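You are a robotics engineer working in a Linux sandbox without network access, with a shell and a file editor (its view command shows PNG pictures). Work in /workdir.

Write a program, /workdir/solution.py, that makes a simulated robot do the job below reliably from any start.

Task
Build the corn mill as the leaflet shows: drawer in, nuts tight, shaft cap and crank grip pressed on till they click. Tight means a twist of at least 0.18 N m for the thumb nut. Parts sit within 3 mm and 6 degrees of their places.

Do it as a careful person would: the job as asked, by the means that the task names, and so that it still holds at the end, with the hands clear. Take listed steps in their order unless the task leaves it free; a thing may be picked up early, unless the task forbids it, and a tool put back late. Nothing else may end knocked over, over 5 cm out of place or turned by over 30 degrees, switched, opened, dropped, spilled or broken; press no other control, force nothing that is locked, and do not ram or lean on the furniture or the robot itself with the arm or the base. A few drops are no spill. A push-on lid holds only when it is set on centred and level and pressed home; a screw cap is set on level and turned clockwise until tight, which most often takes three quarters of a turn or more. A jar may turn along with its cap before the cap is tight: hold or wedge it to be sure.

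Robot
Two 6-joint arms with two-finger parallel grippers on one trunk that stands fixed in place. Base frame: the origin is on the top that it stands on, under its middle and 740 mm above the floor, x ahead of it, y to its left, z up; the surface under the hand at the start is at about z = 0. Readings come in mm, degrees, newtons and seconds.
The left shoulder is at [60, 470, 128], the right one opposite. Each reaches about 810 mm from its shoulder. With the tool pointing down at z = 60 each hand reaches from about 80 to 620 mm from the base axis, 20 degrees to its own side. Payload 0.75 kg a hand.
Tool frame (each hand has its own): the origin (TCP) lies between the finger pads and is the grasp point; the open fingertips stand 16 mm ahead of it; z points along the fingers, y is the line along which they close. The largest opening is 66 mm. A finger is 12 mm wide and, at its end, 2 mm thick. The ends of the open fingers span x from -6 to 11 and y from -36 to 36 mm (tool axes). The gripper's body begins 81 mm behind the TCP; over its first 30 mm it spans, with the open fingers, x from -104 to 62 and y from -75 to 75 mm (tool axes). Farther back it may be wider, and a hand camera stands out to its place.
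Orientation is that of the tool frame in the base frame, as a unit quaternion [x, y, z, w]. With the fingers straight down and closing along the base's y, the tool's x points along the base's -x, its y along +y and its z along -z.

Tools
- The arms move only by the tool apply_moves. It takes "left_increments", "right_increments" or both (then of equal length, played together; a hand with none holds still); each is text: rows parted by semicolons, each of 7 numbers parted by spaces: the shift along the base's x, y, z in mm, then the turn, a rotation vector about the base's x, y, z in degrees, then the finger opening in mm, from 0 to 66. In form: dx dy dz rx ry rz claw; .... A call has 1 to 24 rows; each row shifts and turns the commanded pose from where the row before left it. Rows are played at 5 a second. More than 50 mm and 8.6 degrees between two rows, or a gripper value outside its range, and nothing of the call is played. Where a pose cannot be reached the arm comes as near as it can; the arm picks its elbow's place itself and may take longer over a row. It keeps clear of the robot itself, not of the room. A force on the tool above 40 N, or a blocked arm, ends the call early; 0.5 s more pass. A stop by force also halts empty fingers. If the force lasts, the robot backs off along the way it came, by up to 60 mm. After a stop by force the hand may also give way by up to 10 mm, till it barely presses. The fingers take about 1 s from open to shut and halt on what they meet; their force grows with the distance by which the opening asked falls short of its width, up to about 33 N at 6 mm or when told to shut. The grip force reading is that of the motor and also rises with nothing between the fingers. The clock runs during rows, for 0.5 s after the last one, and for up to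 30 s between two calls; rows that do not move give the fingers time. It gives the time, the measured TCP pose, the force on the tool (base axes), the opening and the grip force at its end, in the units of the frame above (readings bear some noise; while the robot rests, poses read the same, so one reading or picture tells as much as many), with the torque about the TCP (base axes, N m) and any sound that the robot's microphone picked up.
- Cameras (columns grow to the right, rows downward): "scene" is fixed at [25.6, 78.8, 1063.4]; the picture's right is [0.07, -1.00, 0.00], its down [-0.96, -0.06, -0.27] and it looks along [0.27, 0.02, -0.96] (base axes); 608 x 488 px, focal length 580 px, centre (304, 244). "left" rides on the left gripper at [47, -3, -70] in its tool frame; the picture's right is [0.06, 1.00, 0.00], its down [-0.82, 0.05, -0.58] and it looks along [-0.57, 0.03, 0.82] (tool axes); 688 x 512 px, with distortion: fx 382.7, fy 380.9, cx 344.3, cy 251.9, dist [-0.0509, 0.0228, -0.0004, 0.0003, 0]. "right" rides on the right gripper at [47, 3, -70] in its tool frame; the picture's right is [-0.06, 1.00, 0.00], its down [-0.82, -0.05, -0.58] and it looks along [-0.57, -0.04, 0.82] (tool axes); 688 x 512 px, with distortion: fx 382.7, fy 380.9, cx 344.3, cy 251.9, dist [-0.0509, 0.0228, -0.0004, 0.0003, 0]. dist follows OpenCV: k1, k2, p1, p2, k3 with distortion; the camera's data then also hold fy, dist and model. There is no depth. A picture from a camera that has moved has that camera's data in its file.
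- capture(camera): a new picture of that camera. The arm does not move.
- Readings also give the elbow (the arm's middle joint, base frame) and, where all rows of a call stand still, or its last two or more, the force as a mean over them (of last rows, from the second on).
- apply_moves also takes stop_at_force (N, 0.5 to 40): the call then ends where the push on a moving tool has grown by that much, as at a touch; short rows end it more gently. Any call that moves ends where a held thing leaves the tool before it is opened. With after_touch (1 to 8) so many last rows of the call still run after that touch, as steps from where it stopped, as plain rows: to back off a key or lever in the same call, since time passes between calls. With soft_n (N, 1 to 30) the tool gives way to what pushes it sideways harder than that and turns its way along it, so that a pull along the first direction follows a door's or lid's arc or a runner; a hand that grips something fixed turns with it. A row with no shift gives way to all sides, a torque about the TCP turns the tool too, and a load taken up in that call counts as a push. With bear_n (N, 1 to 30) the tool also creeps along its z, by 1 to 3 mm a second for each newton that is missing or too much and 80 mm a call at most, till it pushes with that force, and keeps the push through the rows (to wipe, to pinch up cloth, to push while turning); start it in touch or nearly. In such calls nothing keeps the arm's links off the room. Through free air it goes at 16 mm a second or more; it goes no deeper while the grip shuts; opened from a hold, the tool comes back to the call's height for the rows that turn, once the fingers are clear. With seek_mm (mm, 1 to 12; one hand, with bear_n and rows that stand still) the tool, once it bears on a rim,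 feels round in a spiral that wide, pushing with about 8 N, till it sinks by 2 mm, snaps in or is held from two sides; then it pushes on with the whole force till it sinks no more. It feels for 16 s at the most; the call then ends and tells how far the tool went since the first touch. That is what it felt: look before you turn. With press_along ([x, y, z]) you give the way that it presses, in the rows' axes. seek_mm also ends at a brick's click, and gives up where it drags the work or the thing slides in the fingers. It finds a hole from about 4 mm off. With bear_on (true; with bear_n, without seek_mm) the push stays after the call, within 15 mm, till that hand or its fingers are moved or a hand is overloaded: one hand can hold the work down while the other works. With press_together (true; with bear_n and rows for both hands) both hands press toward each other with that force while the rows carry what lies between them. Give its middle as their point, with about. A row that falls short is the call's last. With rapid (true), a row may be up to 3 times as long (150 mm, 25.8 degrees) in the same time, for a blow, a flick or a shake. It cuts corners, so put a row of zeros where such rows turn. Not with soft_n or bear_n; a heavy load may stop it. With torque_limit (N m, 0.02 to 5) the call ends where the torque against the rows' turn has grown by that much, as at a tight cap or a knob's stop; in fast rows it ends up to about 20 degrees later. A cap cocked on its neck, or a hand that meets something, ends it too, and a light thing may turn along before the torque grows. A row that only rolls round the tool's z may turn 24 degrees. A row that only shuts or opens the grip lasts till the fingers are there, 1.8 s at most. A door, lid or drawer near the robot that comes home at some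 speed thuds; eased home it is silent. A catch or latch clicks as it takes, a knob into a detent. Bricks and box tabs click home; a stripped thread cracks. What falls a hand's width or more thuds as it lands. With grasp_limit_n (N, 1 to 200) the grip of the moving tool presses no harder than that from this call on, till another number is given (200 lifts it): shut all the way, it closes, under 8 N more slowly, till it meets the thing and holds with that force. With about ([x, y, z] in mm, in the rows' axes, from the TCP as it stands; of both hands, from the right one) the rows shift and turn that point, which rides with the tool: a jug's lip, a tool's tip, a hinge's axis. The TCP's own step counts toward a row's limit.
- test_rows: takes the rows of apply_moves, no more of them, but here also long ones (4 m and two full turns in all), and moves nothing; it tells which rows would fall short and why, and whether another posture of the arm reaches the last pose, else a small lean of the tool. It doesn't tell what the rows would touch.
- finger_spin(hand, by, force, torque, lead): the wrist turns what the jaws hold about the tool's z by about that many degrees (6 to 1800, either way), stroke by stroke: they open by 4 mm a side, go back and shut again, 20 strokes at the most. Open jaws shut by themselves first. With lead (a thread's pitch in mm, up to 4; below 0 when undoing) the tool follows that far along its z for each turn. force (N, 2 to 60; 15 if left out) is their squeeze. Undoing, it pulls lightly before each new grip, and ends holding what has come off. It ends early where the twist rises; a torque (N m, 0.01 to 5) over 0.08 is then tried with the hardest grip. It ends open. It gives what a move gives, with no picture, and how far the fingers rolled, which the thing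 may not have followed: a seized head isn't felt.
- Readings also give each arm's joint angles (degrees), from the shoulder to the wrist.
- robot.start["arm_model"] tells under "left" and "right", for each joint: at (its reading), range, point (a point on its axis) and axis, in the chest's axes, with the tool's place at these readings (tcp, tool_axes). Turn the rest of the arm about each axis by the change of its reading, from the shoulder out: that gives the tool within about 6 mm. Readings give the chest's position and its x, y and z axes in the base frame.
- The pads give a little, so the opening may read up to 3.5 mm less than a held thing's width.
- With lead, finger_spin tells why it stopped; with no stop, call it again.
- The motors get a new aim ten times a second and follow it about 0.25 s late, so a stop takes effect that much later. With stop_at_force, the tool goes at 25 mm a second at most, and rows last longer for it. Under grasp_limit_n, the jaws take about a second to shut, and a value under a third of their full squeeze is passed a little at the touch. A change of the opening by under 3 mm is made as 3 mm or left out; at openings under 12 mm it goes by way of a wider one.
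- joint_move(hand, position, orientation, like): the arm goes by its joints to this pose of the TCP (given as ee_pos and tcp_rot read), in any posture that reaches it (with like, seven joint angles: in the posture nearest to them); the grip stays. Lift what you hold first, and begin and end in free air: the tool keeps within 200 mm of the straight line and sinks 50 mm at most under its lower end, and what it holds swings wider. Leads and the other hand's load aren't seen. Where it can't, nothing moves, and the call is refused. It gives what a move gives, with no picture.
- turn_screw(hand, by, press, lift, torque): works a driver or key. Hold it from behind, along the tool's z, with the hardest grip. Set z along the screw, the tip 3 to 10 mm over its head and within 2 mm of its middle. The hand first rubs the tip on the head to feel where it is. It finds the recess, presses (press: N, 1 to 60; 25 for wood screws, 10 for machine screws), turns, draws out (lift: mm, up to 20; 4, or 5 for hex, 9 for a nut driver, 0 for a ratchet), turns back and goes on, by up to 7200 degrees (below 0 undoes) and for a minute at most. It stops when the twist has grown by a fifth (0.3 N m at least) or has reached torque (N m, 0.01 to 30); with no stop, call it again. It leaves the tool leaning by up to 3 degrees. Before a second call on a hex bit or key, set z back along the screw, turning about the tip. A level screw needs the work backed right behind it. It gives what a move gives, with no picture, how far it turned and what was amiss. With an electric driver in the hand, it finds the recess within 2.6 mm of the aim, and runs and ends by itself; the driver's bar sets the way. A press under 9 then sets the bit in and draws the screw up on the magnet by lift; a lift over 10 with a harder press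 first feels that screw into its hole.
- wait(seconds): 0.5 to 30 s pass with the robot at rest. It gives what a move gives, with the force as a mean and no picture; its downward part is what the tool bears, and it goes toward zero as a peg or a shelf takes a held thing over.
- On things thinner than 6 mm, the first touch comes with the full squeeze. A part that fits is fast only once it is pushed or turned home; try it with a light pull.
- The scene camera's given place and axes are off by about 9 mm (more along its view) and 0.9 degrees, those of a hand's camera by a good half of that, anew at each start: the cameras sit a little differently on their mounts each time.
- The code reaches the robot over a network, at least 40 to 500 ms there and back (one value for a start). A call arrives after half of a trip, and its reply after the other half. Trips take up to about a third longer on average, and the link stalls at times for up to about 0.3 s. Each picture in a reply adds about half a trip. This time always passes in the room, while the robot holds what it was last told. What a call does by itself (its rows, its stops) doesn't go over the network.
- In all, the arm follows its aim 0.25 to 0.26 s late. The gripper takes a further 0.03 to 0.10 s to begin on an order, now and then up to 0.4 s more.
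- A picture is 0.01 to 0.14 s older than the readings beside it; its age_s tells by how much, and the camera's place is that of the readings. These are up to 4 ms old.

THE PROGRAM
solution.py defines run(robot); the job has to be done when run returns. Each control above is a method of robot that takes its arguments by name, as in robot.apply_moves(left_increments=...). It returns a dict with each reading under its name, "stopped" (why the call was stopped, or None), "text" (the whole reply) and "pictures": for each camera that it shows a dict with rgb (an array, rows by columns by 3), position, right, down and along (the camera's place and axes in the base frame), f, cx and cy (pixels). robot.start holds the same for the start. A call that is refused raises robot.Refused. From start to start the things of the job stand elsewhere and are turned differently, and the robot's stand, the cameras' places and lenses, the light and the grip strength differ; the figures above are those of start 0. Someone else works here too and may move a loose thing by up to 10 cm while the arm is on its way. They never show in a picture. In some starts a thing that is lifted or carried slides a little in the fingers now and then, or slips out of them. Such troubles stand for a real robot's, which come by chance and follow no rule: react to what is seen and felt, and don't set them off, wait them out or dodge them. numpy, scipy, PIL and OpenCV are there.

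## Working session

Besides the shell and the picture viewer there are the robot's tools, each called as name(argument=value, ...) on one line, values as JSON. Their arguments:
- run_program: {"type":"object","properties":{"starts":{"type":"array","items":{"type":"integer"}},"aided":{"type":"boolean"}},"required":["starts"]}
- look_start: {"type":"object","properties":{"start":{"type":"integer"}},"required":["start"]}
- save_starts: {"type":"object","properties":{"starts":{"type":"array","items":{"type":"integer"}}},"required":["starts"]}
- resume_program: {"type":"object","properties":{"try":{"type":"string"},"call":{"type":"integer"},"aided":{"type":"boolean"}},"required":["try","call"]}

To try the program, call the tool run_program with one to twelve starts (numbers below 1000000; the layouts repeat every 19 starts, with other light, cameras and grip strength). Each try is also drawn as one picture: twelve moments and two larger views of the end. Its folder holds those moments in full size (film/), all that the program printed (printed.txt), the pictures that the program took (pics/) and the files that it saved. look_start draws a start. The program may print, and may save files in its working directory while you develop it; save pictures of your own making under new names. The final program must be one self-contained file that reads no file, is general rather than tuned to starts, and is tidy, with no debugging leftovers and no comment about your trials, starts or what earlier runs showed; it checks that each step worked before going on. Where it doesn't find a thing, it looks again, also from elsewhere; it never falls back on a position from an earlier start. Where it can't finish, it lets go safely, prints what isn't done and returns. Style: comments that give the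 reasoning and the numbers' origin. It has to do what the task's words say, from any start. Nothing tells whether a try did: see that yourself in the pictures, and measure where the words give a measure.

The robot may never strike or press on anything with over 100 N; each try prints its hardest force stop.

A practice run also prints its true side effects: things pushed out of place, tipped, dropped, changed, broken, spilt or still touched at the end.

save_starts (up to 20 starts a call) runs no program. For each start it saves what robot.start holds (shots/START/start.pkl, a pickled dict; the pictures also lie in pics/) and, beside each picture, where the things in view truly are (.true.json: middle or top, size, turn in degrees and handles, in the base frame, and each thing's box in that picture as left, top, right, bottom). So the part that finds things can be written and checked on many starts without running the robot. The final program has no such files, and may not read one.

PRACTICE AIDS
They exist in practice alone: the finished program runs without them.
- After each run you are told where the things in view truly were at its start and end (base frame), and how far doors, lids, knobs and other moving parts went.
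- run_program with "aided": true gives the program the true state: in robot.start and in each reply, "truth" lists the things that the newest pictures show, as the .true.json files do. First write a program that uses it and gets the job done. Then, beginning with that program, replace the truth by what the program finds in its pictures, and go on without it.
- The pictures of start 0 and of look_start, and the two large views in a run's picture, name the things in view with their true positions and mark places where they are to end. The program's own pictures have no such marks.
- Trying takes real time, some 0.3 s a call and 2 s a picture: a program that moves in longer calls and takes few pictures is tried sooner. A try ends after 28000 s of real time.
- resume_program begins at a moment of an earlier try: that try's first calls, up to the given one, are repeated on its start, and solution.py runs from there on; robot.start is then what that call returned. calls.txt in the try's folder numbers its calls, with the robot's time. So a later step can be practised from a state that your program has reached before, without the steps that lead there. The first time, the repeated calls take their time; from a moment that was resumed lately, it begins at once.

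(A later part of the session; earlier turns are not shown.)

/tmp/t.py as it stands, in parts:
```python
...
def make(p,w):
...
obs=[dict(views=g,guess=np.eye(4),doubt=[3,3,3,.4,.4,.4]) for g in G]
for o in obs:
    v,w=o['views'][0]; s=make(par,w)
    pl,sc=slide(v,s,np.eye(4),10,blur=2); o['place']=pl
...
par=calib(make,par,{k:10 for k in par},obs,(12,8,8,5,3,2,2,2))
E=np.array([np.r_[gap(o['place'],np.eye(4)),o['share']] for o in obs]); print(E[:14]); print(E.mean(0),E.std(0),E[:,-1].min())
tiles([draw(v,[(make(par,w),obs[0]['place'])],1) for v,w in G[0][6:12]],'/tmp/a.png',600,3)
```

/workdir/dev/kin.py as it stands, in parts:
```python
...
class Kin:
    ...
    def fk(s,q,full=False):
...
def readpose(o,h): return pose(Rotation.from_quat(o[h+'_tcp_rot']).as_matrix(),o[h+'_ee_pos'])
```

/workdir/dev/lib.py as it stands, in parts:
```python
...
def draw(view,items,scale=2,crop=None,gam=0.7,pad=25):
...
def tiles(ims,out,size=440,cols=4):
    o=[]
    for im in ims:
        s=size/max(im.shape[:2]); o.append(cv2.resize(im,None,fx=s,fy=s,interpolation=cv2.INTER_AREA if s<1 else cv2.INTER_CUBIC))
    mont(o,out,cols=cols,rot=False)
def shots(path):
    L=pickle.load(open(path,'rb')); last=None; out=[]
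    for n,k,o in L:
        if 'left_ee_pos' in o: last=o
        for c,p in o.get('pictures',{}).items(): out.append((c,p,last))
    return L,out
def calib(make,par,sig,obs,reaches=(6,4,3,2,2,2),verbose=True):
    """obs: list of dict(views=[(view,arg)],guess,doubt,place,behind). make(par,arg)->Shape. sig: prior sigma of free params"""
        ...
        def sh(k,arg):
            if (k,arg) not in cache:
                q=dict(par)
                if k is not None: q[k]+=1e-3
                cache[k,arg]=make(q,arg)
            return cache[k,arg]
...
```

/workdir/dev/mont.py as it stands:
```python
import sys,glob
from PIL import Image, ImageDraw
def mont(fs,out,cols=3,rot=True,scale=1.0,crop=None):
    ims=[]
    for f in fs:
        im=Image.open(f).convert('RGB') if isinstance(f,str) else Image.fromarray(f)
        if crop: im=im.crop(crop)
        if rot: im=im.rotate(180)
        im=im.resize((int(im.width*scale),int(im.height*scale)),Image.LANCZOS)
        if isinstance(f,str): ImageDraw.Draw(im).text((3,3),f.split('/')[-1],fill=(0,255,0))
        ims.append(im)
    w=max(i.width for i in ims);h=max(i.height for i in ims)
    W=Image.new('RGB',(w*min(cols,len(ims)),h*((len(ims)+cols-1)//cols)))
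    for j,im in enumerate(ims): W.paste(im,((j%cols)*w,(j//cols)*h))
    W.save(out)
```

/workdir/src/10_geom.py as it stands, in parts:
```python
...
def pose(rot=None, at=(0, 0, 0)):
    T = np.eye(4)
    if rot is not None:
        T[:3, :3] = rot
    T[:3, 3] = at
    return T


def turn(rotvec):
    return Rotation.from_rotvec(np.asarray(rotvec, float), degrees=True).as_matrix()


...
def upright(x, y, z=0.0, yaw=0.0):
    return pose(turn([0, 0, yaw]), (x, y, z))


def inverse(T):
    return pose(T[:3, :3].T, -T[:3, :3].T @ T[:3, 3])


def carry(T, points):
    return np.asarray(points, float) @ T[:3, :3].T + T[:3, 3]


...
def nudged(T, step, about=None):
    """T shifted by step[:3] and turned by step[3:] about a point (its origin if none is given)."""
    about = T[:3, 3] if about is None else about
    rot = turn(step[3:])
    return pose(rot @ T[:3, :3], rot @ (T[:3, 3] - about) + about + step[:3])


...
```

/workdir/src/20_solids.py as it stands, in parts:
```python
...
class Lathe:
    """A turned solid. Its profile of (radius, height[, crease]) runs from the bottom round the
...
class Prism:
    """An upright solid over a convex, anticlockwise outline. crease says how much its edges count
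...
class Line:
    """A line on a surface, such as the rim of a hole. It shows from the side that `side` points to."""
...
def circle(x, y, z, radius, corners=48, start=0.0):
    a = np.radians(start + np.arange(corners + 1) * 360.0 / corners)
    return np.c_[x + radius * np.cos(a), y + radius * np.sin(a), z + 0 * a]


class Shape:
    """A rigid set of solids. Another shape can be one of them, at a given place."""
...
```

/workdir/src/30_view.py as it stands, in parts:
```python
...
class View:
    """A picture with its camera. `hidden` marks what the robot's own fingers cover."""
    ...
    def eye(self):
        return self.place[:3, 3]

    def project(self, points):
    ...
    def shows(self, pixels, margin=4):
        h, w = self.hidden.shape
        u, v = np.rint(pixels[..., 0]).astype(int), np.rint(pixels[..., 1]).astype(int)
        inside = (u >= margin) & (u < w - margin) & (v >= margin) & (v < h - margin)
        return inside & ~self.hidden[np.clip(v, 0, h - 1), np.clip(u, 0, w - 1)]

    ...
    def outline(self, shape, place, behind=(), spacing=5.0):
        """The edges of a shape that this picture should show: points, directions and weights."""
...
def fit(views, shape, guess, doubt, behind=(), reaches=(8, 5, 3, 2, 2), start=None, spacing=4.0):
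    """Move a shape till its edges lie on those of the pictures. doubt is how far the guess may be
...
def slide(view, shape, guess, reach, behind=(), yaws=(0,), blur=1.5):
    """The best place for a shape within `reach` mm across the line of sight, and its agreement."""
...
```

View /tmp/a.png

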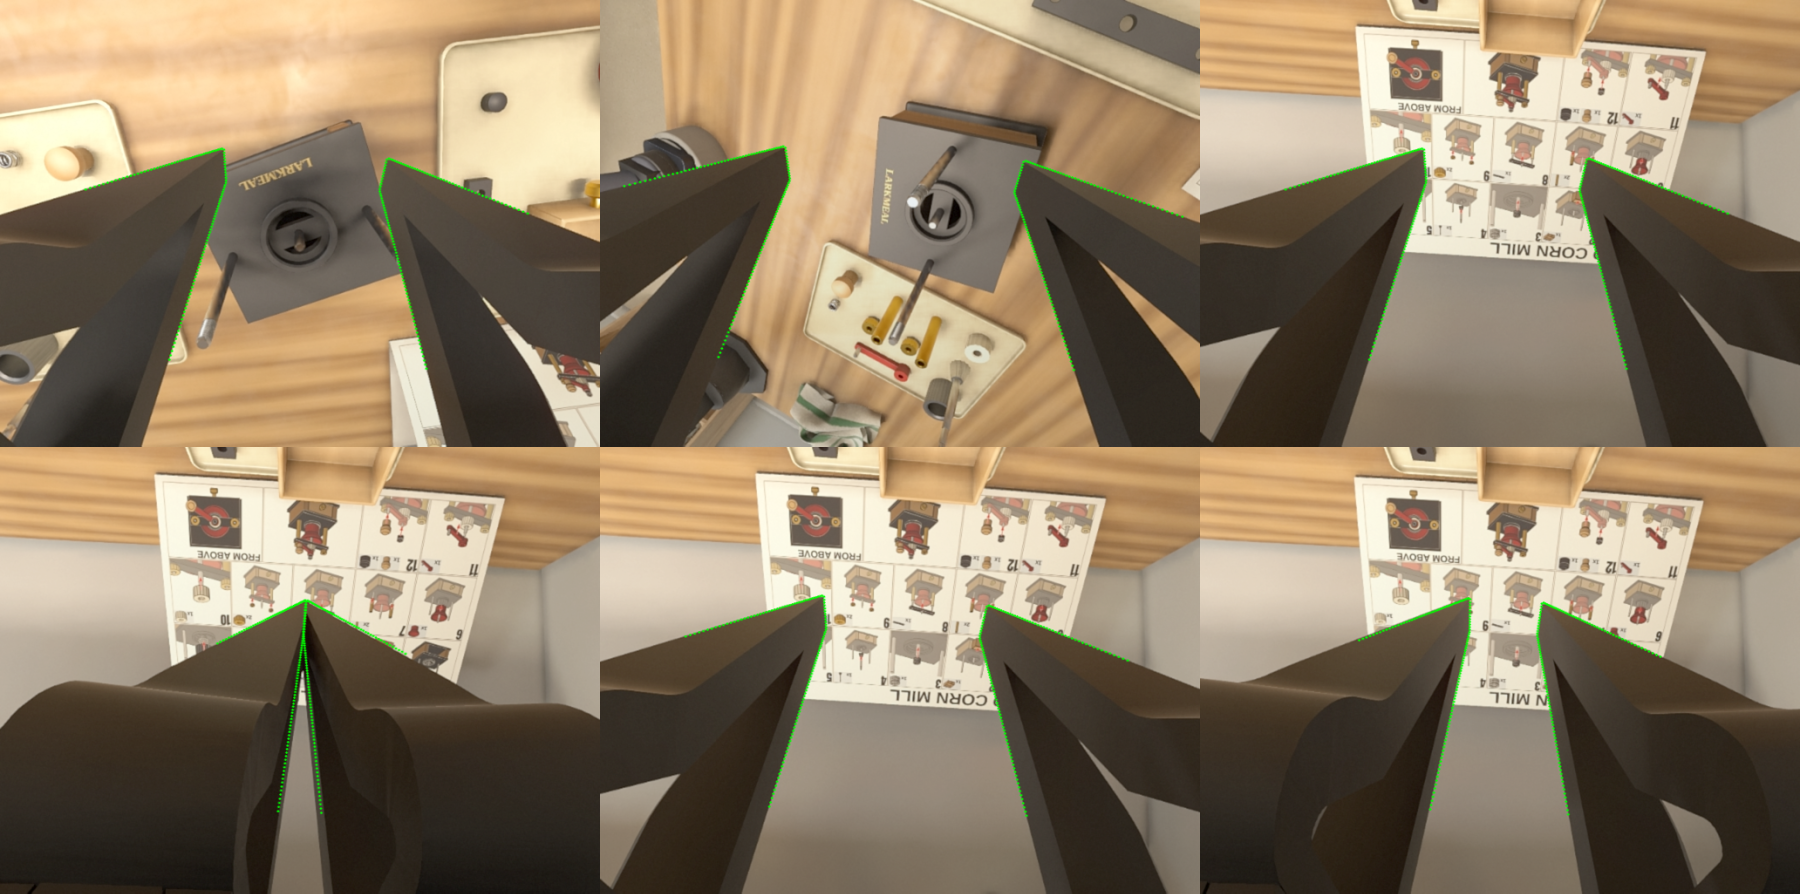

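```bash
cd /workdir; python3 - <<'E'
s=open('/tmp/t.py').read()
a=s.index("for o in obs:\n    v,w=o['views'][0]"); b=s.index("E=np.array")
s=s[:a]+"""par=dict(xa=8.24,xb=-2.18,ya=-.07,za=16.8,zb=16.85,xc=-18.9,yc=4.56,yd=.17,xe=15.6,ye=16.46)
for it in range(2):
  for o in obs:
    v,w=o['views'][0]; s=make(par,w); al=v.place[:3,2]
    c=[slide(v,s,pose(at=al*d),12,blur=2) for d in (-10,-6,-2,2,6,10)]
    o['place']=fit([v],s,np.eye(4),o['doubt'],start=max(c,key=lambda x:x[1])[0]).place
  par=calib(make,par,{k:10 for k in par},obs,(5,3,2,2,2))
"""+s[b:]
open('/tmp/t.py','w').write(s)
E
python3 /tmp/t.py | tail -17
```

```text
med 0.11 in 0.93 xa=8.15(0.44) xb=-1.98(0.44) ya=-0.09(0.02) za=16.30(0.45) zb=16.36(0.45) xc=-18.86(0.47) yc=4.63(0.05) yd=1.02(0.17) xe=15.41(0.45) ye=17.04(0.24)
med 0.102 in 0.94 xa=7.92(0.44) xb=-1.99(0.44) ya=-0.08(0.02) za=16.28(0.45) zb=16.36(0.45) xc=-18.88(0.47) yc=4.64(0.05) yd=1.79(0.16) xe=15.20(0.45) ye=17.72(0.23)
[[ 1.5   0.76 -1.53 -0.04  0.3   0.19  0.9 ]
 [ 0.49 -1.63  2.29  0.53  0.23 -0.19  0.91]
 [-8.09  3.43  4.93  0.03 -0.01  0.34  0.91]
 [ 8.01  0.07 -1.14 -0.31  0.31 -0.23  0.89]
 [-7.24 -4.48 -3.05  0.3  -0.32 -0.36  0.88]
 [ 2.54 -2.59  2.04 -0.3  -0.03 -0.15  0.91]
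 [ 3.13 -0.34  1.44 -0.11 -0.08  0.57  1.  ]
 [ 5.02  0.01  4.25  0.36 -0.33  0.25  0.98]
 [ 6.97 -1.11 -3.74  0.8   0.11 -0.17  0.99]
 [ 0.71  0.62 -4.48 -0.51 -0.09  0.13  1.  ]
 [-3.47  0.08 -8.6  -0.24 -0.55 -0.02  0.96]
 [-9.41 -0.07  1.42  0.2   0.56 -0.15  0.84]
 [ 2.01  0.93 -1.25 -0.12  0.24  0.2   0.99]
 [ 1.21 -1.76  2.39  0.44  0.23 -0.22  1.  ]]
[-0.   -0.69 -0.    0.07 -0.   -0.03  0.98] [4.71 2.5  4.47 0.31 0.26 0.28 0.04] 0.8425925925925926
```

```bash
cd /workdir; cat >> src/30_view.py <<'E'

def fingers(width):
    """The edges of the two fingers that a hand camera sees against the room (tool frame)."""
    lines = []
    for side in (-1, 1):
        def spot(x, y, z):
            return x, side * (y + width / 2), z
        lines += [Line([spot(7.9, -0.1, 16.3), spot(-2.0, -0.1, 16.3)], (1, 0, -1)),
                  Line([spot(-2.0, -0.1, 16.3), spot(-18.9, 4.64, -30)], (1, 0, -1)),
                  Line([spot(7.9, 1.9, 16.3), spot(15.2, 17.8, -20)], (1, 0, -1))]
    return Shape(lines)


def hide_fingers(view, tool, width):
    rim = np.array([(7.9, -0.1, 16.3), (7.9, 1.9, 16.3), (15.2, 17.8, -20), (21.5, 19, -40), (23, 50, -40)])
    back = np.array([(-29, 7.5, -58), (-18.9, 4.64, -30), (-2.0, -0.1, 16.3)])
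    mask = np.zeros(view.hidden.shape, np.uint8)
    for side in (-1, 1):
        a, b = (view.project(carry(tool, (p + (0, width / 2, 0)) * (1, side, 1))) for p in (rim, back))
        corners = [(344 + side * 2000, a[-1, 1]), (344 + side * 2000, 2000), (b[0, 0], 2000)]
        cv2.fillPoly(mask, [np.rint(np.vstack([a, corners, b])).astype(np.int32)], 1)
    view.hidden = cv2.dilate(mask, np.ones((7, 7), np.uint8)) > 0

E
cat >> dev/lib.py <<'E'
def mount_of(ss,h):
    C=np.mean([inverse(readpose(o,h))@View(p).place for p,o in ss],axis=0); u,_,v=np.linalg.svd(C[:3,:3]); C[:3,:3]=u@v
    vs=[View(p,C) for p,o in ss if o[h+'_grip_width']>65][:4]; s=fingers(66)
    c=[slide(vs[0],s,pose(at=C[:3,2]*d),12,blur=2) for d in range(-18,19,4)]
    f=fit(vs,s,np.eye(4),[6,6,6,.3,.3,.3],start=max(c,key=lambda x:x[1])[0])
    return inverse(f.place)@C
def views(run):
    L,S=shots(f'/workdir/runs/{run}/log.pkl'); out=[]; M={}
    for h in ('left','right'): M[h]=mount_of([(p,o) for c,p,o in S if c==h],h)
    for c,p,o in S:
        if c=='scene': continue
        T=readpose(o,c); v=View(p,T@M[c]); hide_fingers(v,T,o[c+'_grip_width']); v.hand=c; v.o=o; v.tool=T; v.mount=M[c]; out.append(v)
    tr={}
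    for t in L[0][2].get('truth',[]): tr.setdefault(t['name'],[]).append(upright(t['centre'][0],t['centre'][1],t['foot_top_z'][0],t['yaw']))
    return L,out,tr
E
cat > /tmp/body.py <<'E'
import sys; sys.path.insert(0,'/workdir/dev')
from lib import *
def make(p,_=None):
    globals().update(p)
    S=[box(-bx,bx,-bf,bb,bz0,bz1,bevel=bv,foot=.3,weight=.6),
       box(-wx,-ow,-wf,wb,bz1-1,tz0+1,crease=.5,weight=.6),box(ow,wx,-wf,wb,bz1-1,tz0+1,crease=.5,weight=.6),box(-ow-1,ow+1,wb-12,wb,bz1-1,tz0+1,weight=.0),
       box(-tx,tx,-tf,tb,tz0,tz1,crease=.3),
       Lathe([(ro,tz1),(ro,rz,.5),(ri,rz,.5),(ri,tz1,-1)],weight=.5),
       Lathe([(pr,tz1-2,-1),(pr,pz-2),(pr-1.5,pz),(0,pz)],weight=.5),
       Line([(-ow,-wf,bz1),(-wx,-wf,bz1)],(0,-1,0),.5),Line([(ow,-wf,bz1),(wx,-wf,bz1)],(0,-1,0),.5),
       Line([(wx,-wf,bz1),(wx,wb,bz1)],(1,0,0),.5),Line([(-wx,-wf,bz1),(-wx,wb,bz1)],(-1,0,0),.5),Line([(-wx,wb,bz1),(wx,wb,bz1)],(0,1,0),.5)]
    for s in (-1,1): S.append(Lathe([(rr,tz1),(rr,184-ch),(rr-cr,184),(0,184)],pose(at=(s*rx,0,0))))
    return Shape(S)
par=dict(bx=78,bf=66,bb=72,bz0=2,bz1=12,bv=3,wx=68,ow=53,wf=64,wb=64,tx=72,tf=68,tb=68,tz0=64,tz1=74,ro=29,ri=25,rz=82,pr=4,pz=98,rr=4,ch=2,cr=1.2,rx=58)
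if __name__=='__main__':
  obs=[]
  for r in ('006_start2','006_start5','006_start18','005_start3'):
    L,V,tr=views(r); B=tr['mill body'][0]@pose(at=(0,-2,0)); sh=make(par)
    for v in V:
        if len(v.outline(sh,B)[0])<120 or np.linalg.norm(v.eye-B[:3,3])>480: continue
        top=Shape(sh.solids[4:6])
        pl,sc=slide(v,top,B,45,yaws=(-4,0,4),blur=2)
        f=fit([v],sh,B,[20,20,20,4,4,4],start=pl,reaches=(12,10,8,5,3))
        obs.append(dict(views=[(v,None)],guess=B,place=f.place,doubt=[30,30,30,6,6,6],run=r))
  print(len(obs))
  sig={k:3 for k in par}; del sig['bx']
  par=calib(make,par,sig,obs,(8,6,5,4,3,2,2))
  print(np.array([o['share'] for o in obs]))
  tiles([draw(o['views'][0][0],[(make(par),o['place'])],2,'auto') for o in obs[::7]][:12],'/tmp/a.png')
  pickle.dump((par,[(o['run'],o['place']) for o in obs]),open('/tmp/body.pkl','wb'))
E
time python3 /tmp/body.py
```

```text
82
med 0.34 in 0.81 bf=64.85(0.16) bb=73.00(0.18) bz0=1.31(0.45) bz1=12.88(0.37) bv=3.19(0.58) wx=69.80(0.13) ow=53.44(0.14) wf=65.02(0.15) wb=65.10(0.17) tx=73.14(0.13) tf=67.32(0.13) tb=67.28(0.13) tz0=65.51(0.27) tz1=74.96(0.25) ro=29.71(0.10) ri=25.36(0.08) rz=82.42(0.27) pr=3.80(0.09) pz=103.26(0.34) rr=3.79(0.02) ch=2.00(3.00) cr=1.10(0.20) rx=58.32(0.11)
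[0.98 0.65 0.65 0.45 0.86 0.84 0.71 0.65 0.91 0.65 0.58 0.9  0.63 0.7  0.82 0.81 0.9  0.83 0.92 0.87 0.88 0.85 0.6  0.63 0.88 0.88 0.86 0.91 0.81 0.9  0.86 0.9  0.88 0.91 0.77 0.89 0.91 0.87 0.7
 0.86 0.9  0.83 0.75 0.66 0.84 0.63 0.59 0.63 0.74 0.73 0.88 0.87 0.9  0.85 0.8  0.84 0.89 0.82 0.86 0.85 0.81 0.76 0.89 0.84 0.9  0.91 0.88 0.89 0.92 0.9  0.91 0.92 0.59 0.94 0.69 0.62 0.93 0.58
 0.91 0.82 0.88 0.8 ]
real	1m5.087s
user	1m4.120s
sys	0m1.100s
```

View /tmp/a.png

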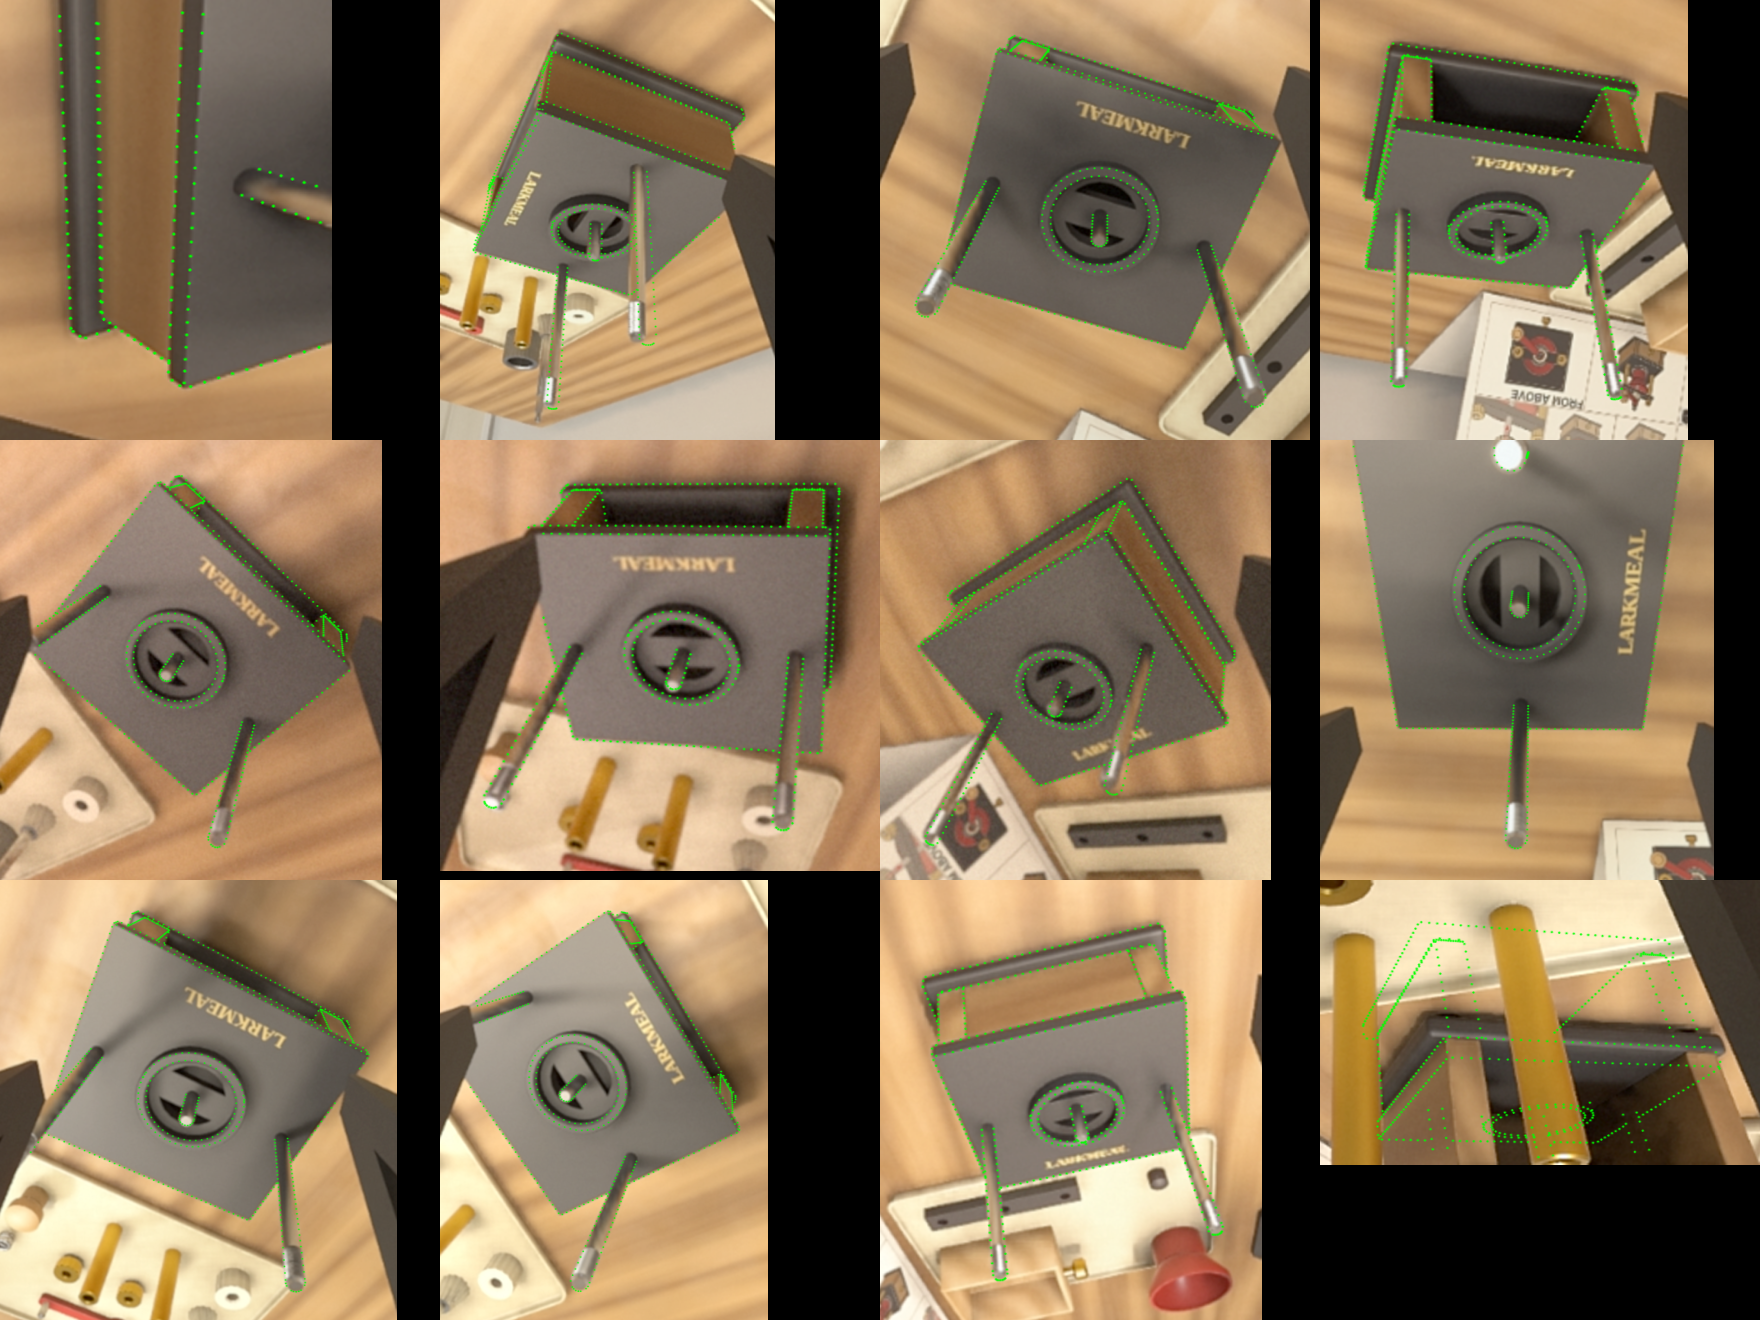

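```bash
cd /workdir; cat > /tmp/body2.py <<'E'
import sys; sys.path.insert(0,'/tmp')
from body import *
par=dict(bx=78,bf=65,bb=73,bz0=2,bz1=13,bv=3,wx=70,ow=53.4,wf=65,wb=65,tx=73,tf=67,tb=67,tz0=65.5,tz1=75,ro=29.7,ri=25.3,rz=82.5,pr=3.8,pz=103,rr=3.8,ch=2,cr=1.2,rx=58)
obs=[]
for r in ('006_start2','006_start5','006_start18','005_start3','004_start3'):
    L,V,tr=views(r); B=tr['mill body'][0]@pose(at=(0,-3,0)); sh=make(par)
    for v in V:
        if len(v.outline(sh,B)[0])<200 or np.linalg.norm(v.eye-B[:3,3])>480 or v.eye[2]<200: continue
        top=Shape(sh.solids[4:6]); best=None
        for t in [(0,0),(4,0),(-4,0),(0,4),(0,-4)]:
            pl,sc=slide(v,top,nudged(B,np.r_[0,0,0,t,0],B[:3,3]+(0,0,75)),45,yaws=(-3,3),blur=2)
            f=fit([v],sh,B,[30,30,30,6,6,6],start=pl,reaches=(12,10,8,5,3,2),spacing=7)
            if best is None or f.share>best.share: best=f
            if f.share>.85: break
        if best.share>.7: obs.append(dict(views=[(v,None)],guess=B,place=best.place,doubt=[30,30,30,6,6,6],run=r))
print(len(obs))
sig={k:3 for k in par}; del sig['tx']
par=calib(make,par,sig,obs,(4,3,2,2,2))
print(np.array([o['share'] for o in obs]))
out=[]
for o in obs:
    v=o['views'][0][0]; f=fit([v],make(par),o['guess'],o['doubt'],start=o['place'],reaches=(2,))
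    out.append(dict(run=o['run'],hand=v.hand,o={k:x for k,x in v.o.items() if k not in('truth','pictures','text')},tool=v.tool,place=f.place,known=f.known,truth=o['guess']))
pickle.dump((par,out),open('/tmp/body.pkl','wb'))
for d in out[:34]:
    T=d['truth']@inverse(d['place'])@d['tool']
    print(d['run'],d['hand'],gap(T,d['tool']),np.array(d['o'][d['hand']+'_joint angles'])[[0,1,3,4,5,6]])
E
time python3 /tmp/body2.py
```

```text
70
med 0.223 in 0.89 bx=77.90(0.12) bf=64.79(0.16) bb=72.96(0.19) bz0=2.11(0.40) bz1=13.56(0.23) bv=3.46(0.57) wx=69.62(0.07) ow=53.29(0.12) wf=64.75(0.10) wb=65.03(0.12) tf=67.02(0.06) tb=67.02(0.06) tz0=66.13(0.18) tz1=75.55(0.16) ro=30.03(0.07) ri=25.28(0.07) rz=83.45(0.19) pr=3.76(0.08) pz=104.22(0.26) rr=3.82(0.02) ch=2.00(3.00) cr=1.04(0.15) rx=58.14(0.04)
[0.87 0.92 0.92 0.88 0.84 0.88 0.83 0.94 0.93 0.94 0.9  0.88 0.91 0.94 0.89 0.85 0.91 0.88 0.89 0.85 0.86 0.9  0.9  0.9  0.92 0.89 0.92 0.91 0.91 0.9  0.91 0.8  0.91 0.91 0.89 0.87 0.86 0.92 0.84
 0.91 0.83 0.91 0.88 0.79 0.89 0.87 0.93 0.9  0.84 0.87 0.92 0.89 0.93 0.92 0.92 0.84 0.89 0.9  0.9  0.93 0.93 0.93 0.94 0.91 0.93 0.93 0.88 0.92 0.83 0.88]
006_start2 left [-3.08  3.08  1.66 -1.96  2.79 -2.12] [51.8 16.2 64.9  0.1 99.8 51.5]
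006_start2 left [-0.61  1.94  2.34 -3.23  2.31 -2.04] [ 27.7  11.6  72.    4.  102.4 -69.1]
006_start2 left [-0.67  0.82  4.34 -3.33  1.64 -1.7 ] [ 26.6  -3.8  93.6  13.8  91.4 -60.6]
006_start2 left [-3.72  1.18  3.32 -2.71  2.2  -1.74] [ 41.9 -15.6 104.3  11.   87.4  -2. ]
006_start2 left [-2.12  2.02  5.6  -2.54  1.56 -1.88] [44.8 -1.  83.  21.1 86.4 76.5]
006_start2 left [-0.51  1.34  2.85 -3.49  2.25 -2.02] [ 26.1   6.6  77.    6.5 104.5 -70. ]
006_start2 left [-3.73  1.02  1.69 -2.28  2.08 -1.75] [ 40.6 -30.5 119.9   7.   74.6 -19.2]
006_start2 left [-3.47  5.71  0.16 -0.41  3.53 -1.83] [73.8 12.6 72.7 -9.3 99.4 86.9]
006_start2 left [-2.27  1.7   2.58 -3.08  2.41 -2.06] [ 34.4  -5.5  88.2   5.4  99.2 -35.8]
006_start2 left [-2.62  4.05  2.78 -1.34  3.05 -2.31] [ 63.6  21.6  55.6   1.7 104.4  93.7]
006_start2 left [-2.62  5.73 -0.11 -0.19  3.67 -1.88] [ 76.2  22.9  58.6 -14.8 106.6  85.1]
006_start2 left [-2.6   3.45  4.11 -2.47  3.16 -1.99] [ 54.2  16.9  65.    6.9 110.4  47.1]
006_start2 left [-2.5   3.22  5.   -2.21  2.63 -1.98] [56.2 15.3 67.5 12.8 96.3 85.3]
006_start2 left [-0.78  3.27  3.81 -3.48  2.57 -2.19] [ 35.5  15.2  63.7   8.5 117.8 -35.1]
006_start2 right [-3.91  3.25 -0.77  1.67  0.78 -4.75] [76.3  8.4 78.5 -5.9 73.6 38. ]
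006_start2 right [-3.91  3.33 -0.99  1.05  0.42 -5.21] [74.5 15.2 64.4  0.6 86.4 38.2]
006_start2 right [-1.72  1.73 -0.97 -0.28  0.19 -5.37] [ 49.1  19.6  60.1  11.8  95.9 -34.4]
006_start2 right [-4.37  4.62 -1.58  1.73  0.18 -5.16] [83.  32.7 37.2 -8.9 99.2 56.4]
006_start2 right [-2.71  2.34 -0.26  1.36  0.02 -5.14] [ 61.2  22.3  54.4  -6.2  91.3 -43. ]
006_start2 right [-4.34  4.08 -1.04  2.19  0.02 -4.6 ] [ 86.2  16.8  63.8 -15.4  90.5  52. ]
006_start5 left [-0.46 -1.28 -0.2   0.87 -1.75  0.16] [ 53.4  24.9  51.6  -0.1 104.4  53. ]
006_start5 left [ 0.27 -0.24 -0.57  0.78 -1.75 -0.14] [56.1  7.3 77.5  1.6 92.3 43. ]
006_start5 left [ 2.16  0.98  0.65  0.88 -1.34 -0.33] [ 45.9  -9.1  97.9  -8.2  82.6 -39.5]
006_start5 left [ 0.89  0.36 -1.15  1.06 -1.74 -0.11] [47.1 -0.9 83.8  2.  98.9 -2.2]
006_start5 left [ 1.65 -0.08  1.29  0.89 -1.54 -0.07] [ 51.5   3.2  80.  -13.6  98.  -34.5]
006_start5 left [ 1.01 -0.03 -1.29  1.25 -1.05  0.22] [ 34.8  19.   57.1  16.5 115.3  -1.5]
006_start5 left [ 0.26  0.03 -1.23  0.89 -1.65  0.01] [52.7 11.3 73.6  8.3 97.9 41.8]
006_start5 left [ 1.57 -0.16  1.55  0.96 -1.62 -0.18] [ 49.4   7.5  77.6 -13.9  96.  -41.8]
006_start5 left [ 1.63  1.53 -0.69  1.39 -0.82 -0.32] [ 29.9  -3.9  94.5   7.1  82.9 -57.3]
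006_start5 left [ 0.21 -0.96  0.64  0.55 -1.87 -0.1 ] [ 61.6  15.9  68.5  -9.2 103.6  30.5]
006_start5 left [ 0.72  0.47  0.18  0.43 -1.59 -0.39] [ 63.6 -18.9 107.8  -5.5  70.3  54.6]
006_start5 left [ 0.66 -0.3  -0.83  1.18 -1.39  0.18] [ 42.1  26.4  52.4   8.7 110.7  -4.5]
006_start5 left [ 1.78 -0.02 -0.18  1.5  -0.73  0.18] [ 27.7  17.2  59.1   6.1 110.3 -55. ]
006_start5 left [-0.36 -0.12 -1.29  0.84 -1.7  -0.05] [54.7  2.9 85.   7.7 81.3 56.6]
real	0m53.795s
user	0m52.514s
sys	0m1.055s
```

```bash
cd /workdir; cat > /tmp/kfit.py <<'E'
import sys; sys.path.insert(0,'/workdir/dev')
from lib import *
par,D=pickle.load(open('/tmp/body.pkl','rb'))
starts={r:pickle.load(open(f'runs/{r}/log.pkl','rb'))[0][2] for r in set(d['run'] for d in D)}
def grav(pts,axs,T):
    coms=[(0.8,(pts[1]+pts[2])/2+.2*(pts[2]-pts[1]),1),(0.73,(pts[2]+pts[4])/2+.05*(pts[4]-pts[2]),2),(0.12,pts[5]*.4+pts[4]*.6,4),(0.7,carry(T,(-20,0,-105)),5)]
    return np.array([sum(m*9.81e-3*np.cross(c-pts[j],-UP)@axs[j] for m,c,l in coms if l>=j) for j in range(6)])
for mode in ('off','tool','off+tool','off+tool+sag','off+toolrot+sag'):
  for run in ('006_start2','006_start5','006_start18'):
    ds=[d for d in D if d['run']==run]; A=[];Y=[];Ws=[]
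    for d in ds:
        h=d['hand']; K=Kin(starts[run],h); q=np.array(d['o'][h+'_joint angles'])[K.j]; T,J,pts,axs=K.fk(q,True)
        Tt=d['truth']@inverse(d['place'])@d['tool']; y=gap(Tt,d['tool'])
        Rr=T[:3,:3]; Z=np.zeros((3,3)); Jt=np.block([[Rr,Z],[Z,Rr]])
        blk=np.c_[J,Jt,J*grav(pts,axs,T)]
        def adj(l): 
            M=np.eye(6); M[:3,3:]=np.cross(np.eye(3),l).T*np.pi/180; return M
        Jb=-adj(Tt[:3,3]-d['truth'][:3,3])
        A.append(np.c_[blk*(h=='left'),blk*(h=='right'),Jb]); Y.append(y)
        M=adj(Tt[:3,3]-d['truth'][:3,3]); Ws.append(np.linalg.inv(M@np.linalg.inv(d['known'])@M.T+np.diag([.2,.2,.2,.06,.06,.06])**2))
    s=np.r_[[3*('off' in mode)]*6,[5*('tool' in mode and 'toolrot' not in mode)+.3]*3,[4*('tool' in mode)]*3,[1*('sag' in mode)]*6]+1e-3
    s=np.r_[s,s,.3,.3,.3,.01,.01,.3]
    H=sum(a.T@w@a for a,w in zip(A,Ws))+np.diag(s**-2.); x=np.linalg.solve(H,sum(a.T@w@y for a,w,y in zip(A,Ws,Y)))
    res=np.array([y-a@x for a,y in zip(A,Y)])
    print(mode,run,'rms',np.sqrt((res**2).mean(0)))
    if mode in('off','off+tool+sag'): print('   L',x[:18],'\n   R',x[18:36],x[36:])
E
python3 /tmp/kfit.py; python3 - <<'E'
import sys; sys.path.insert(0,'/workdir/dev')
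from lib import *
par,D=pickle.load(open('/tmp/body.pkl','rb'))
for d in D:
    if d['run'].startswith('004'): print(gap(d['truth']@inverse(d['place'])@d['tool'],d['tool']))
E
```

```text
off 006_start2 rms [0.71 0.51 0.43 0.14 0.22 0.11]
   L [-1.66 -0.38  0.19  3.46  0.57 -2.56  0.86 -0.15 -0.4   0.   -0.    0.    0.   -0.    0.   -0.    0.   -0.  ] 
   R [ 0.39 -0.16  0.54 -0.45 -1.18  5.04  0.72  0.09 -0.23 -0.    0.    0.    0.    0.   -0.    0.   -0.    0.  ] [ 0.43  0.04  0.04  0.01 -0.01  0.6 ]
off 006_start5 rms [0.52 0.39 0.76 0.09 0.19 0.08]
   L [ 0.8  -0.05  0.28 -1.74 -0.52  0.59  0.44 -0.19 -0.52  0.   -0.   -0.    0.   -0.    0.   -0.    0.   -0.  ] 
   R [ 1.79  0.25 -0.26 -5.62  0.4   1.02  0.09  0.53 -0.01 -0.    0.    0.    0.   -0.    0.    0.    0.   -0.  ] [-0.4  -0.35 -0.41 -0.   -0.01  0.05]
off 006_start18 rms [0.71 0.44 0.49 0.13 0.16 0.1 ]
   L [-0.61  0.15 -0.15  0.14  0.94  0.39  0.46 -0.39 -0.41  0.    0.   -0.    0.   -0.    0.    0.    0.    0.  ] 
   R [ 0.64  0.02  0.71 -0.27 -2.18  1.24  0.75 -0.16  0.2   0.   -0.    0.    0.    0.    0.   -0.    0.   -0.  ] [-0.04  0.78 -0.25  0.    0.    0.35]
tool 006_start2 rms [3.91 4.11 2.36 1.68 1.85 0.4 ]
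tool 006_start5 rms [2.28 3.2  3.83 1.27 1.31 0.99]
tool 006_start18 rms [1.51 1.28 0.82 0.55 0.47 0.15]
off+tool 006_start2 rms [0.3  0.31 0.35 0.07 0.09 0.06]
off+tool 006_start5 rms [0.37 0.4  0.62 0.12 0.11 0.08]
off+tool 006_start18 rms [0.48 0.38 0.46 0.12 0.1  0.06]
off+tool+sag 006_start2 rms [0.27 0.26 0.35 0.07 0.09 0.06]
   L [-1.56 -0.38 -0.5   3.39  0.58 -0.93  1.31  0.6  -0.95  0.3  -0.12  1.66  0.    0.02  0.19 -0.04 -0.25 -0.25] 
   R [ 0.43 -0.46  0.4  -0.52 -1.04  1.84  1.15  0.09 -0.59 -0.12 -0.22  3.27  0.    0.06 -0.01  0.52  0.4   0.17] [ 0.14 -0.16  0.1   0.   -0.    0.55]
off+tool+sag 006_start5 rms [0.53 0.47 0.54 0.12 0.12 0.08]
   L [ 0.77  0.19 -0.91 -1.79 -0.47  0.18  1.12  0.11 -1.72  0.07 -0.11 -0.32  0.   -0.01  0.3  -0.31 -0.28 -0.33] 
   R [ 1.75  0.92 -1.55 -5.68  0.7   0.35  0.09  0.57 -0.79 -0.16  0.27  0.62  0.   -0.05  0.2  -0.1  -0.39 -0.29] [-0.06 -0.09 -0.03 -0.    0.    0.  ]
off+tool+sag 006_start18 rms [0.47 0.37 0.39 0.11 0.11 0.06]
   L [-0.46  0.42 -1.04  0.01  0.92  0.18  0.69 -0.06 -1.    0.22 -0.01 -0.33  0.   -0.03  0.23 -0.25 -0.03 -0.04] 
   R [ 0.47 -0.21  0.16 -0.04 -2.09  0.41  1.42  0.79  0.3   0.39 -0.04  0.72  0.    0.03  0.14 -0.21 -0.29 -0.22] [-0.06  0.25 -0.06 -0.    0.    0.39]
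off+toolrot+sag 006_start2 rms [0.35 0.35 0.42 0.09 0.1  0.07]
off+toolrot+sag 006_start5 rms [0.5  0.48 0.49 0.12 0.12 0.08]
off+toolrot+sag 006_start18 rms [0.57 0.32 0.37 0.1  0.13 0.07]
[-3.5  -6.3  -0.31 -1.86 -1.72  2.93]
```

```bash
cd /workdir
sed -i 's/spot(7.9, -0.1, 16.3), spot(-2.0, -0.1, 16.3)/spot(8.8, -0.1, 16), spot(-1.1, -0.1, 16)/; s/spot(-2.0, -0.1, 16.3), spot(-18.9, 4.64, -30)/spot(-1.1, -0.1, 16), spot(-18.0, 4.64, -30.3)/; s/spot(7.9, 1.9, 16.3), spot(15.2, 17.8, -20)/spot(8.8, 1.9, 16), spot(16.1, 17.8, -20.3)/; s/(7.9, -0.1, 16.3), (7.9, 1.9, 16.3), (15.2, 17.8, -20), (21.5, 19, -40), (23, 50, -40)/(8.8, -0.1, 16), (8.8, 1.9, 16), (16.1, 17.8, -20.3), (22.4, 19, -40), (24, 50, -40)/; s/(-29, 7.5, -58), (-18.9, 4.64, -30), (-2.0, -0.1, 16.3)/(-28, 7.5, -58), (-18.0, 4.64, -30.3), (-1.1, -0.1, 16)/' src/30_view.py
cat > /tmp/parts.py <<'E'
import sys; sys.path.insert(0,'/workdir/dev')
from lib import *
def tube(r,b,h,foot=0): return Lathe([(b,0,-1),(r,0),(r,h,.5),(b,h,.7),(b,0,-1)])
def stadium(y0,y1,r):
    a=np.radians(np.arange(0,181,30)); return [(-r,y1)]+[(-r*np.cos(t),y0-r*np.sin(t)) for t in a]+[(r,y1)]
M={
'burr spring':(lambda p,_:Shape([Lathe([(p['b'],0,-1),(p['r']-1,0),(p['r'],1),(p['r'],13),(p['r']-1,14),(p['b'],p['h'],.7),(p['b'],0,-1)])]),dict(r=8,b=5.3,h=13),['r','b']),
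'burr shaft':(lambda p,_:Shape([Lathe([(0,0),(p['r0'],0),(p['r1'],p['z1'],.5),(p['r'],p['z1'],-1),(p['r'],p['z2']),(p['rh'],p['z2'],-1),(p['rh'],p['z3']),(p['rt'],p['z3'],-1),(p['rt'],124.5),(p['rt']-1,126),(0,126)])]),dict(r0=15,r1=8.5,z1=28,r=4.5,z2=101,rh=3.9,z3=115,rt=3),['r0','r1','z1','r','z2','rh','z3','rt']),
'ring burr':(lambda p,_:Shape([tube(p['r'],p['b'],40)]),dict(r=24,b=17),['r','b']),
'hopper':(lambda p,_:Shape([Lathe([(p['b'],0,-1),(p['r'],0),(p['r'],p['z1'],-1),(p['r2'],p['z2']),(p['r2'],64,.3),(p['b2'],64,.5),(p['b'],p['z3'],.5),(p['b'],0,-1)])]),dict(r=27.5,b=24.5,z1=32,r2=43,z2=62,b2=40.5,z3=34),['r','b','z1','r2','b2','z3']),
'brass pillar':(lambda p,_:Shape([tube(p['r'],p['b'],78)]),dict(r=8,b=5),['r','b']),
'mill bridge':(lambda p,_:Shape([box(-12,12,-72,72,0,12,crease=.3,foot=.6)]+[Line(circle(0,s*p['y'],12,p['b'] if s else p['c'])) for s in(-1,0,1)]),dict(y=58,b=4.7,c=5.2),['y','b','c']),
'shaft collar':(lambda p,_:Shape([tube(p['r'],p['b'],22)]),dict(r=17,b=5.2),['r','b']),
'crank':(lambda p,_:Shape([Lathe([(0,0),(p['r'],0),(p['r'],p['h'],.4),(0,p['h'])]),Line(circle(0,0,p['h'],p['x'],6,30)),Prism(stadium(-p['e'],-5,p['w']),0,p['t'],crease=0,bevel=.8,foot=.6),Lathe([(p['pr'],p['t']),(p['pr'],23),(p['pr']-.7,24),(0,24)],pose(at=(0,-p['l'],0)))]),dict(r=10.5,h=15,x=4.3,e=81,w=6.5,t=8,pr=3.5,l=80),['r','h','x','e','w','t','pr','l']),
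'thumb nut':(lambda p,_:Shape([tube(p['r'],p['b'],16)]),dict(r=12.6,b=4),['r','b']),
'crank grip':(lambda p,_:Shape([Lathe([(0,0),(p['s'],0),(p['s'],p['z1'],-1),(p['r'],p['z2']),(p['r'],p['z3'],.3),(p['t'],37),(0,37)])]),dict(s=10,z1=18,r=15,z2=22,z3=32,t=9),['s','z2','r','z3']),
'shaft cap':(lambda p,_:Shape([Lathe([(0,0),(p['r'],0),(p['r'],p['z']),(p['t'],17),(0,17)])]),dict(r=9,z=13,t=5),['r','z']),
'meal drawer':(lambda p,_:Shape([box(-p['x'],p['x'],-p['f'],p['b'],0,49,bevel=1.2,crease=.2,foot=.6),Line([(-p['x']+p['t'],-p['f']+p['tf'],49),(p['x']-p['t'],-p['f']+p['tf'],49),(p['x']-p['t'],p['b']-p['t'],49),(-p['x']+p['t'],p['b']-p['t'],49),(-p['x']+p['t'],-p['f']+p['tf'],49)],weight=.5),
   Lathe([(p['ks'],0),(p['ks'],p['k1'],-1),(p['kr'],p['k2']),(p['kr'],p['k3'],.3),(p['kr']-3,p['k4']),(0,p['k4'])],pose(turn([90,0,0]),(0,-p['f'],p['kz'])))]),dict(x=51,f=48,b=70.5,t=4,tf=4,ks=4.5,k1=9,kr=11,k2=11,k3=19,k4=22,kz=25),['f','t','tf','ks','kr','k2','k3','k4','kz']),
}
if __name__=='__main__':
  data=[views(r)[1:] for r in ('005_start3','006_start2','006_start18')]; ims=[]
  for name,(mk,par,free) in M.items():
    obs=[]; sh=mk(par,None)
    for V,tr in data:
        for v in V:
            for B in tr[name]:
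                if name=='crank': B=B@pose(turn([0,0,0]),(0,39,0))
                d=np.linalg.norm(B[:3,3]-v.eye); c=v.project(B[:3,3]+(0,0,10))
                if d>270 or not v.shows(c,30): continue
                pl,sc=slide(v,sh,B,25,blur=1.5,yaws=(-3,0,3) if name in('crank','mill bridge','meal drawer') else (0,))
                f=fit([v],sh,B,[15,15,4,3,3,4],start=pl,reaches=(6,5,4,3,2))
                if f.share>.55 and f.count>15: obs.append(dict(views=[(v,None)],guess=B,place=f.place,doubt=[15,15,3,2.5,2.5,4],d=d))
    print(name,len(obs),end=' ')
    par=calib(mk,par,{k:1.5 for k in free},obs,(4,3,2,2,2)); obs.sort(key=lambda o:o['d'])
    ims+=[draw(o['views'][0][0],[(mk(par,None),o['place'])],4,'auto',.8,8) for o in obs[:2]]
  tiles(ims,'/tmp/a.png',300,6)
E
time python3 /tmp/parts.py
```

```text
burr spring 4 med 0.529 in 0.76 r=7.84(0.16) b=5.11(0.14)
burr shaft 5 med 0.294 in 0.81 r0=14.99(0.23) r1=8.42(0.22) z1=27.02(0.76) r=4.75(0.09) z2=100.69(1.10) rh=4.08(0.20) z3=114.89(0.83) rt=2.79(0.23)
ring burr 3 med 0.321 in 0.85 r=23.50(0.27) b=16.01(0.20)
hopper 1 med 0.467 in 0.65 r=27.39(0.60) b=24.12(0.36) z1=31.96(1.48) r2=43.22(0.58) b2=40.41(0.56) z3=33.13(0.71)
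brass pillar 12 med 0.127 in 0.91 r=7.91(0.06) b=5.37(0.16)
mill bridge 2 med 0.184 in 0.94 y=58.28(0.26) b=4.91(0.16) c=5.70(0.23)
shaft collar 3 med 0.378 in 0.83 r=16.36(0.19) b=5.36(0.18)
crank 3 med 0.257 in 0.74 r=11.25(0.29) h=15.94(0.44) x=4.46(0.26) e=81.12(1.41) w=6.73(0.16) t=8.37(0.54) pr=3.86(0.36) l=79.22(1.09)
thumb nut 12 med 0.393 in 0.75 r=12.37(0.09) b=4.12(0.10)
crank grip 2 med 0.107 in 0.98 s=10.89(0.34) z2=21.85(0.68) r=14.96(0.26) z3=31.86(0.68)
shaft cap 1 med 0.053 in 1.0 r=8.89(0.27) z=13.24(0.60)
meal drawer 1 med 0.336 in 0.82 f=47.83(1.49) t=4.02(0.85) tf=4.00(1.50) ks=4.50(1.50) kr=11.00(1.50) k2=11.00(1.50) k3=19.00(1.50) k4=22.00(1.50) kz=25.00(1.50)
real	0m11.988s
user	0m10.763s
sys	0m1.101s
```

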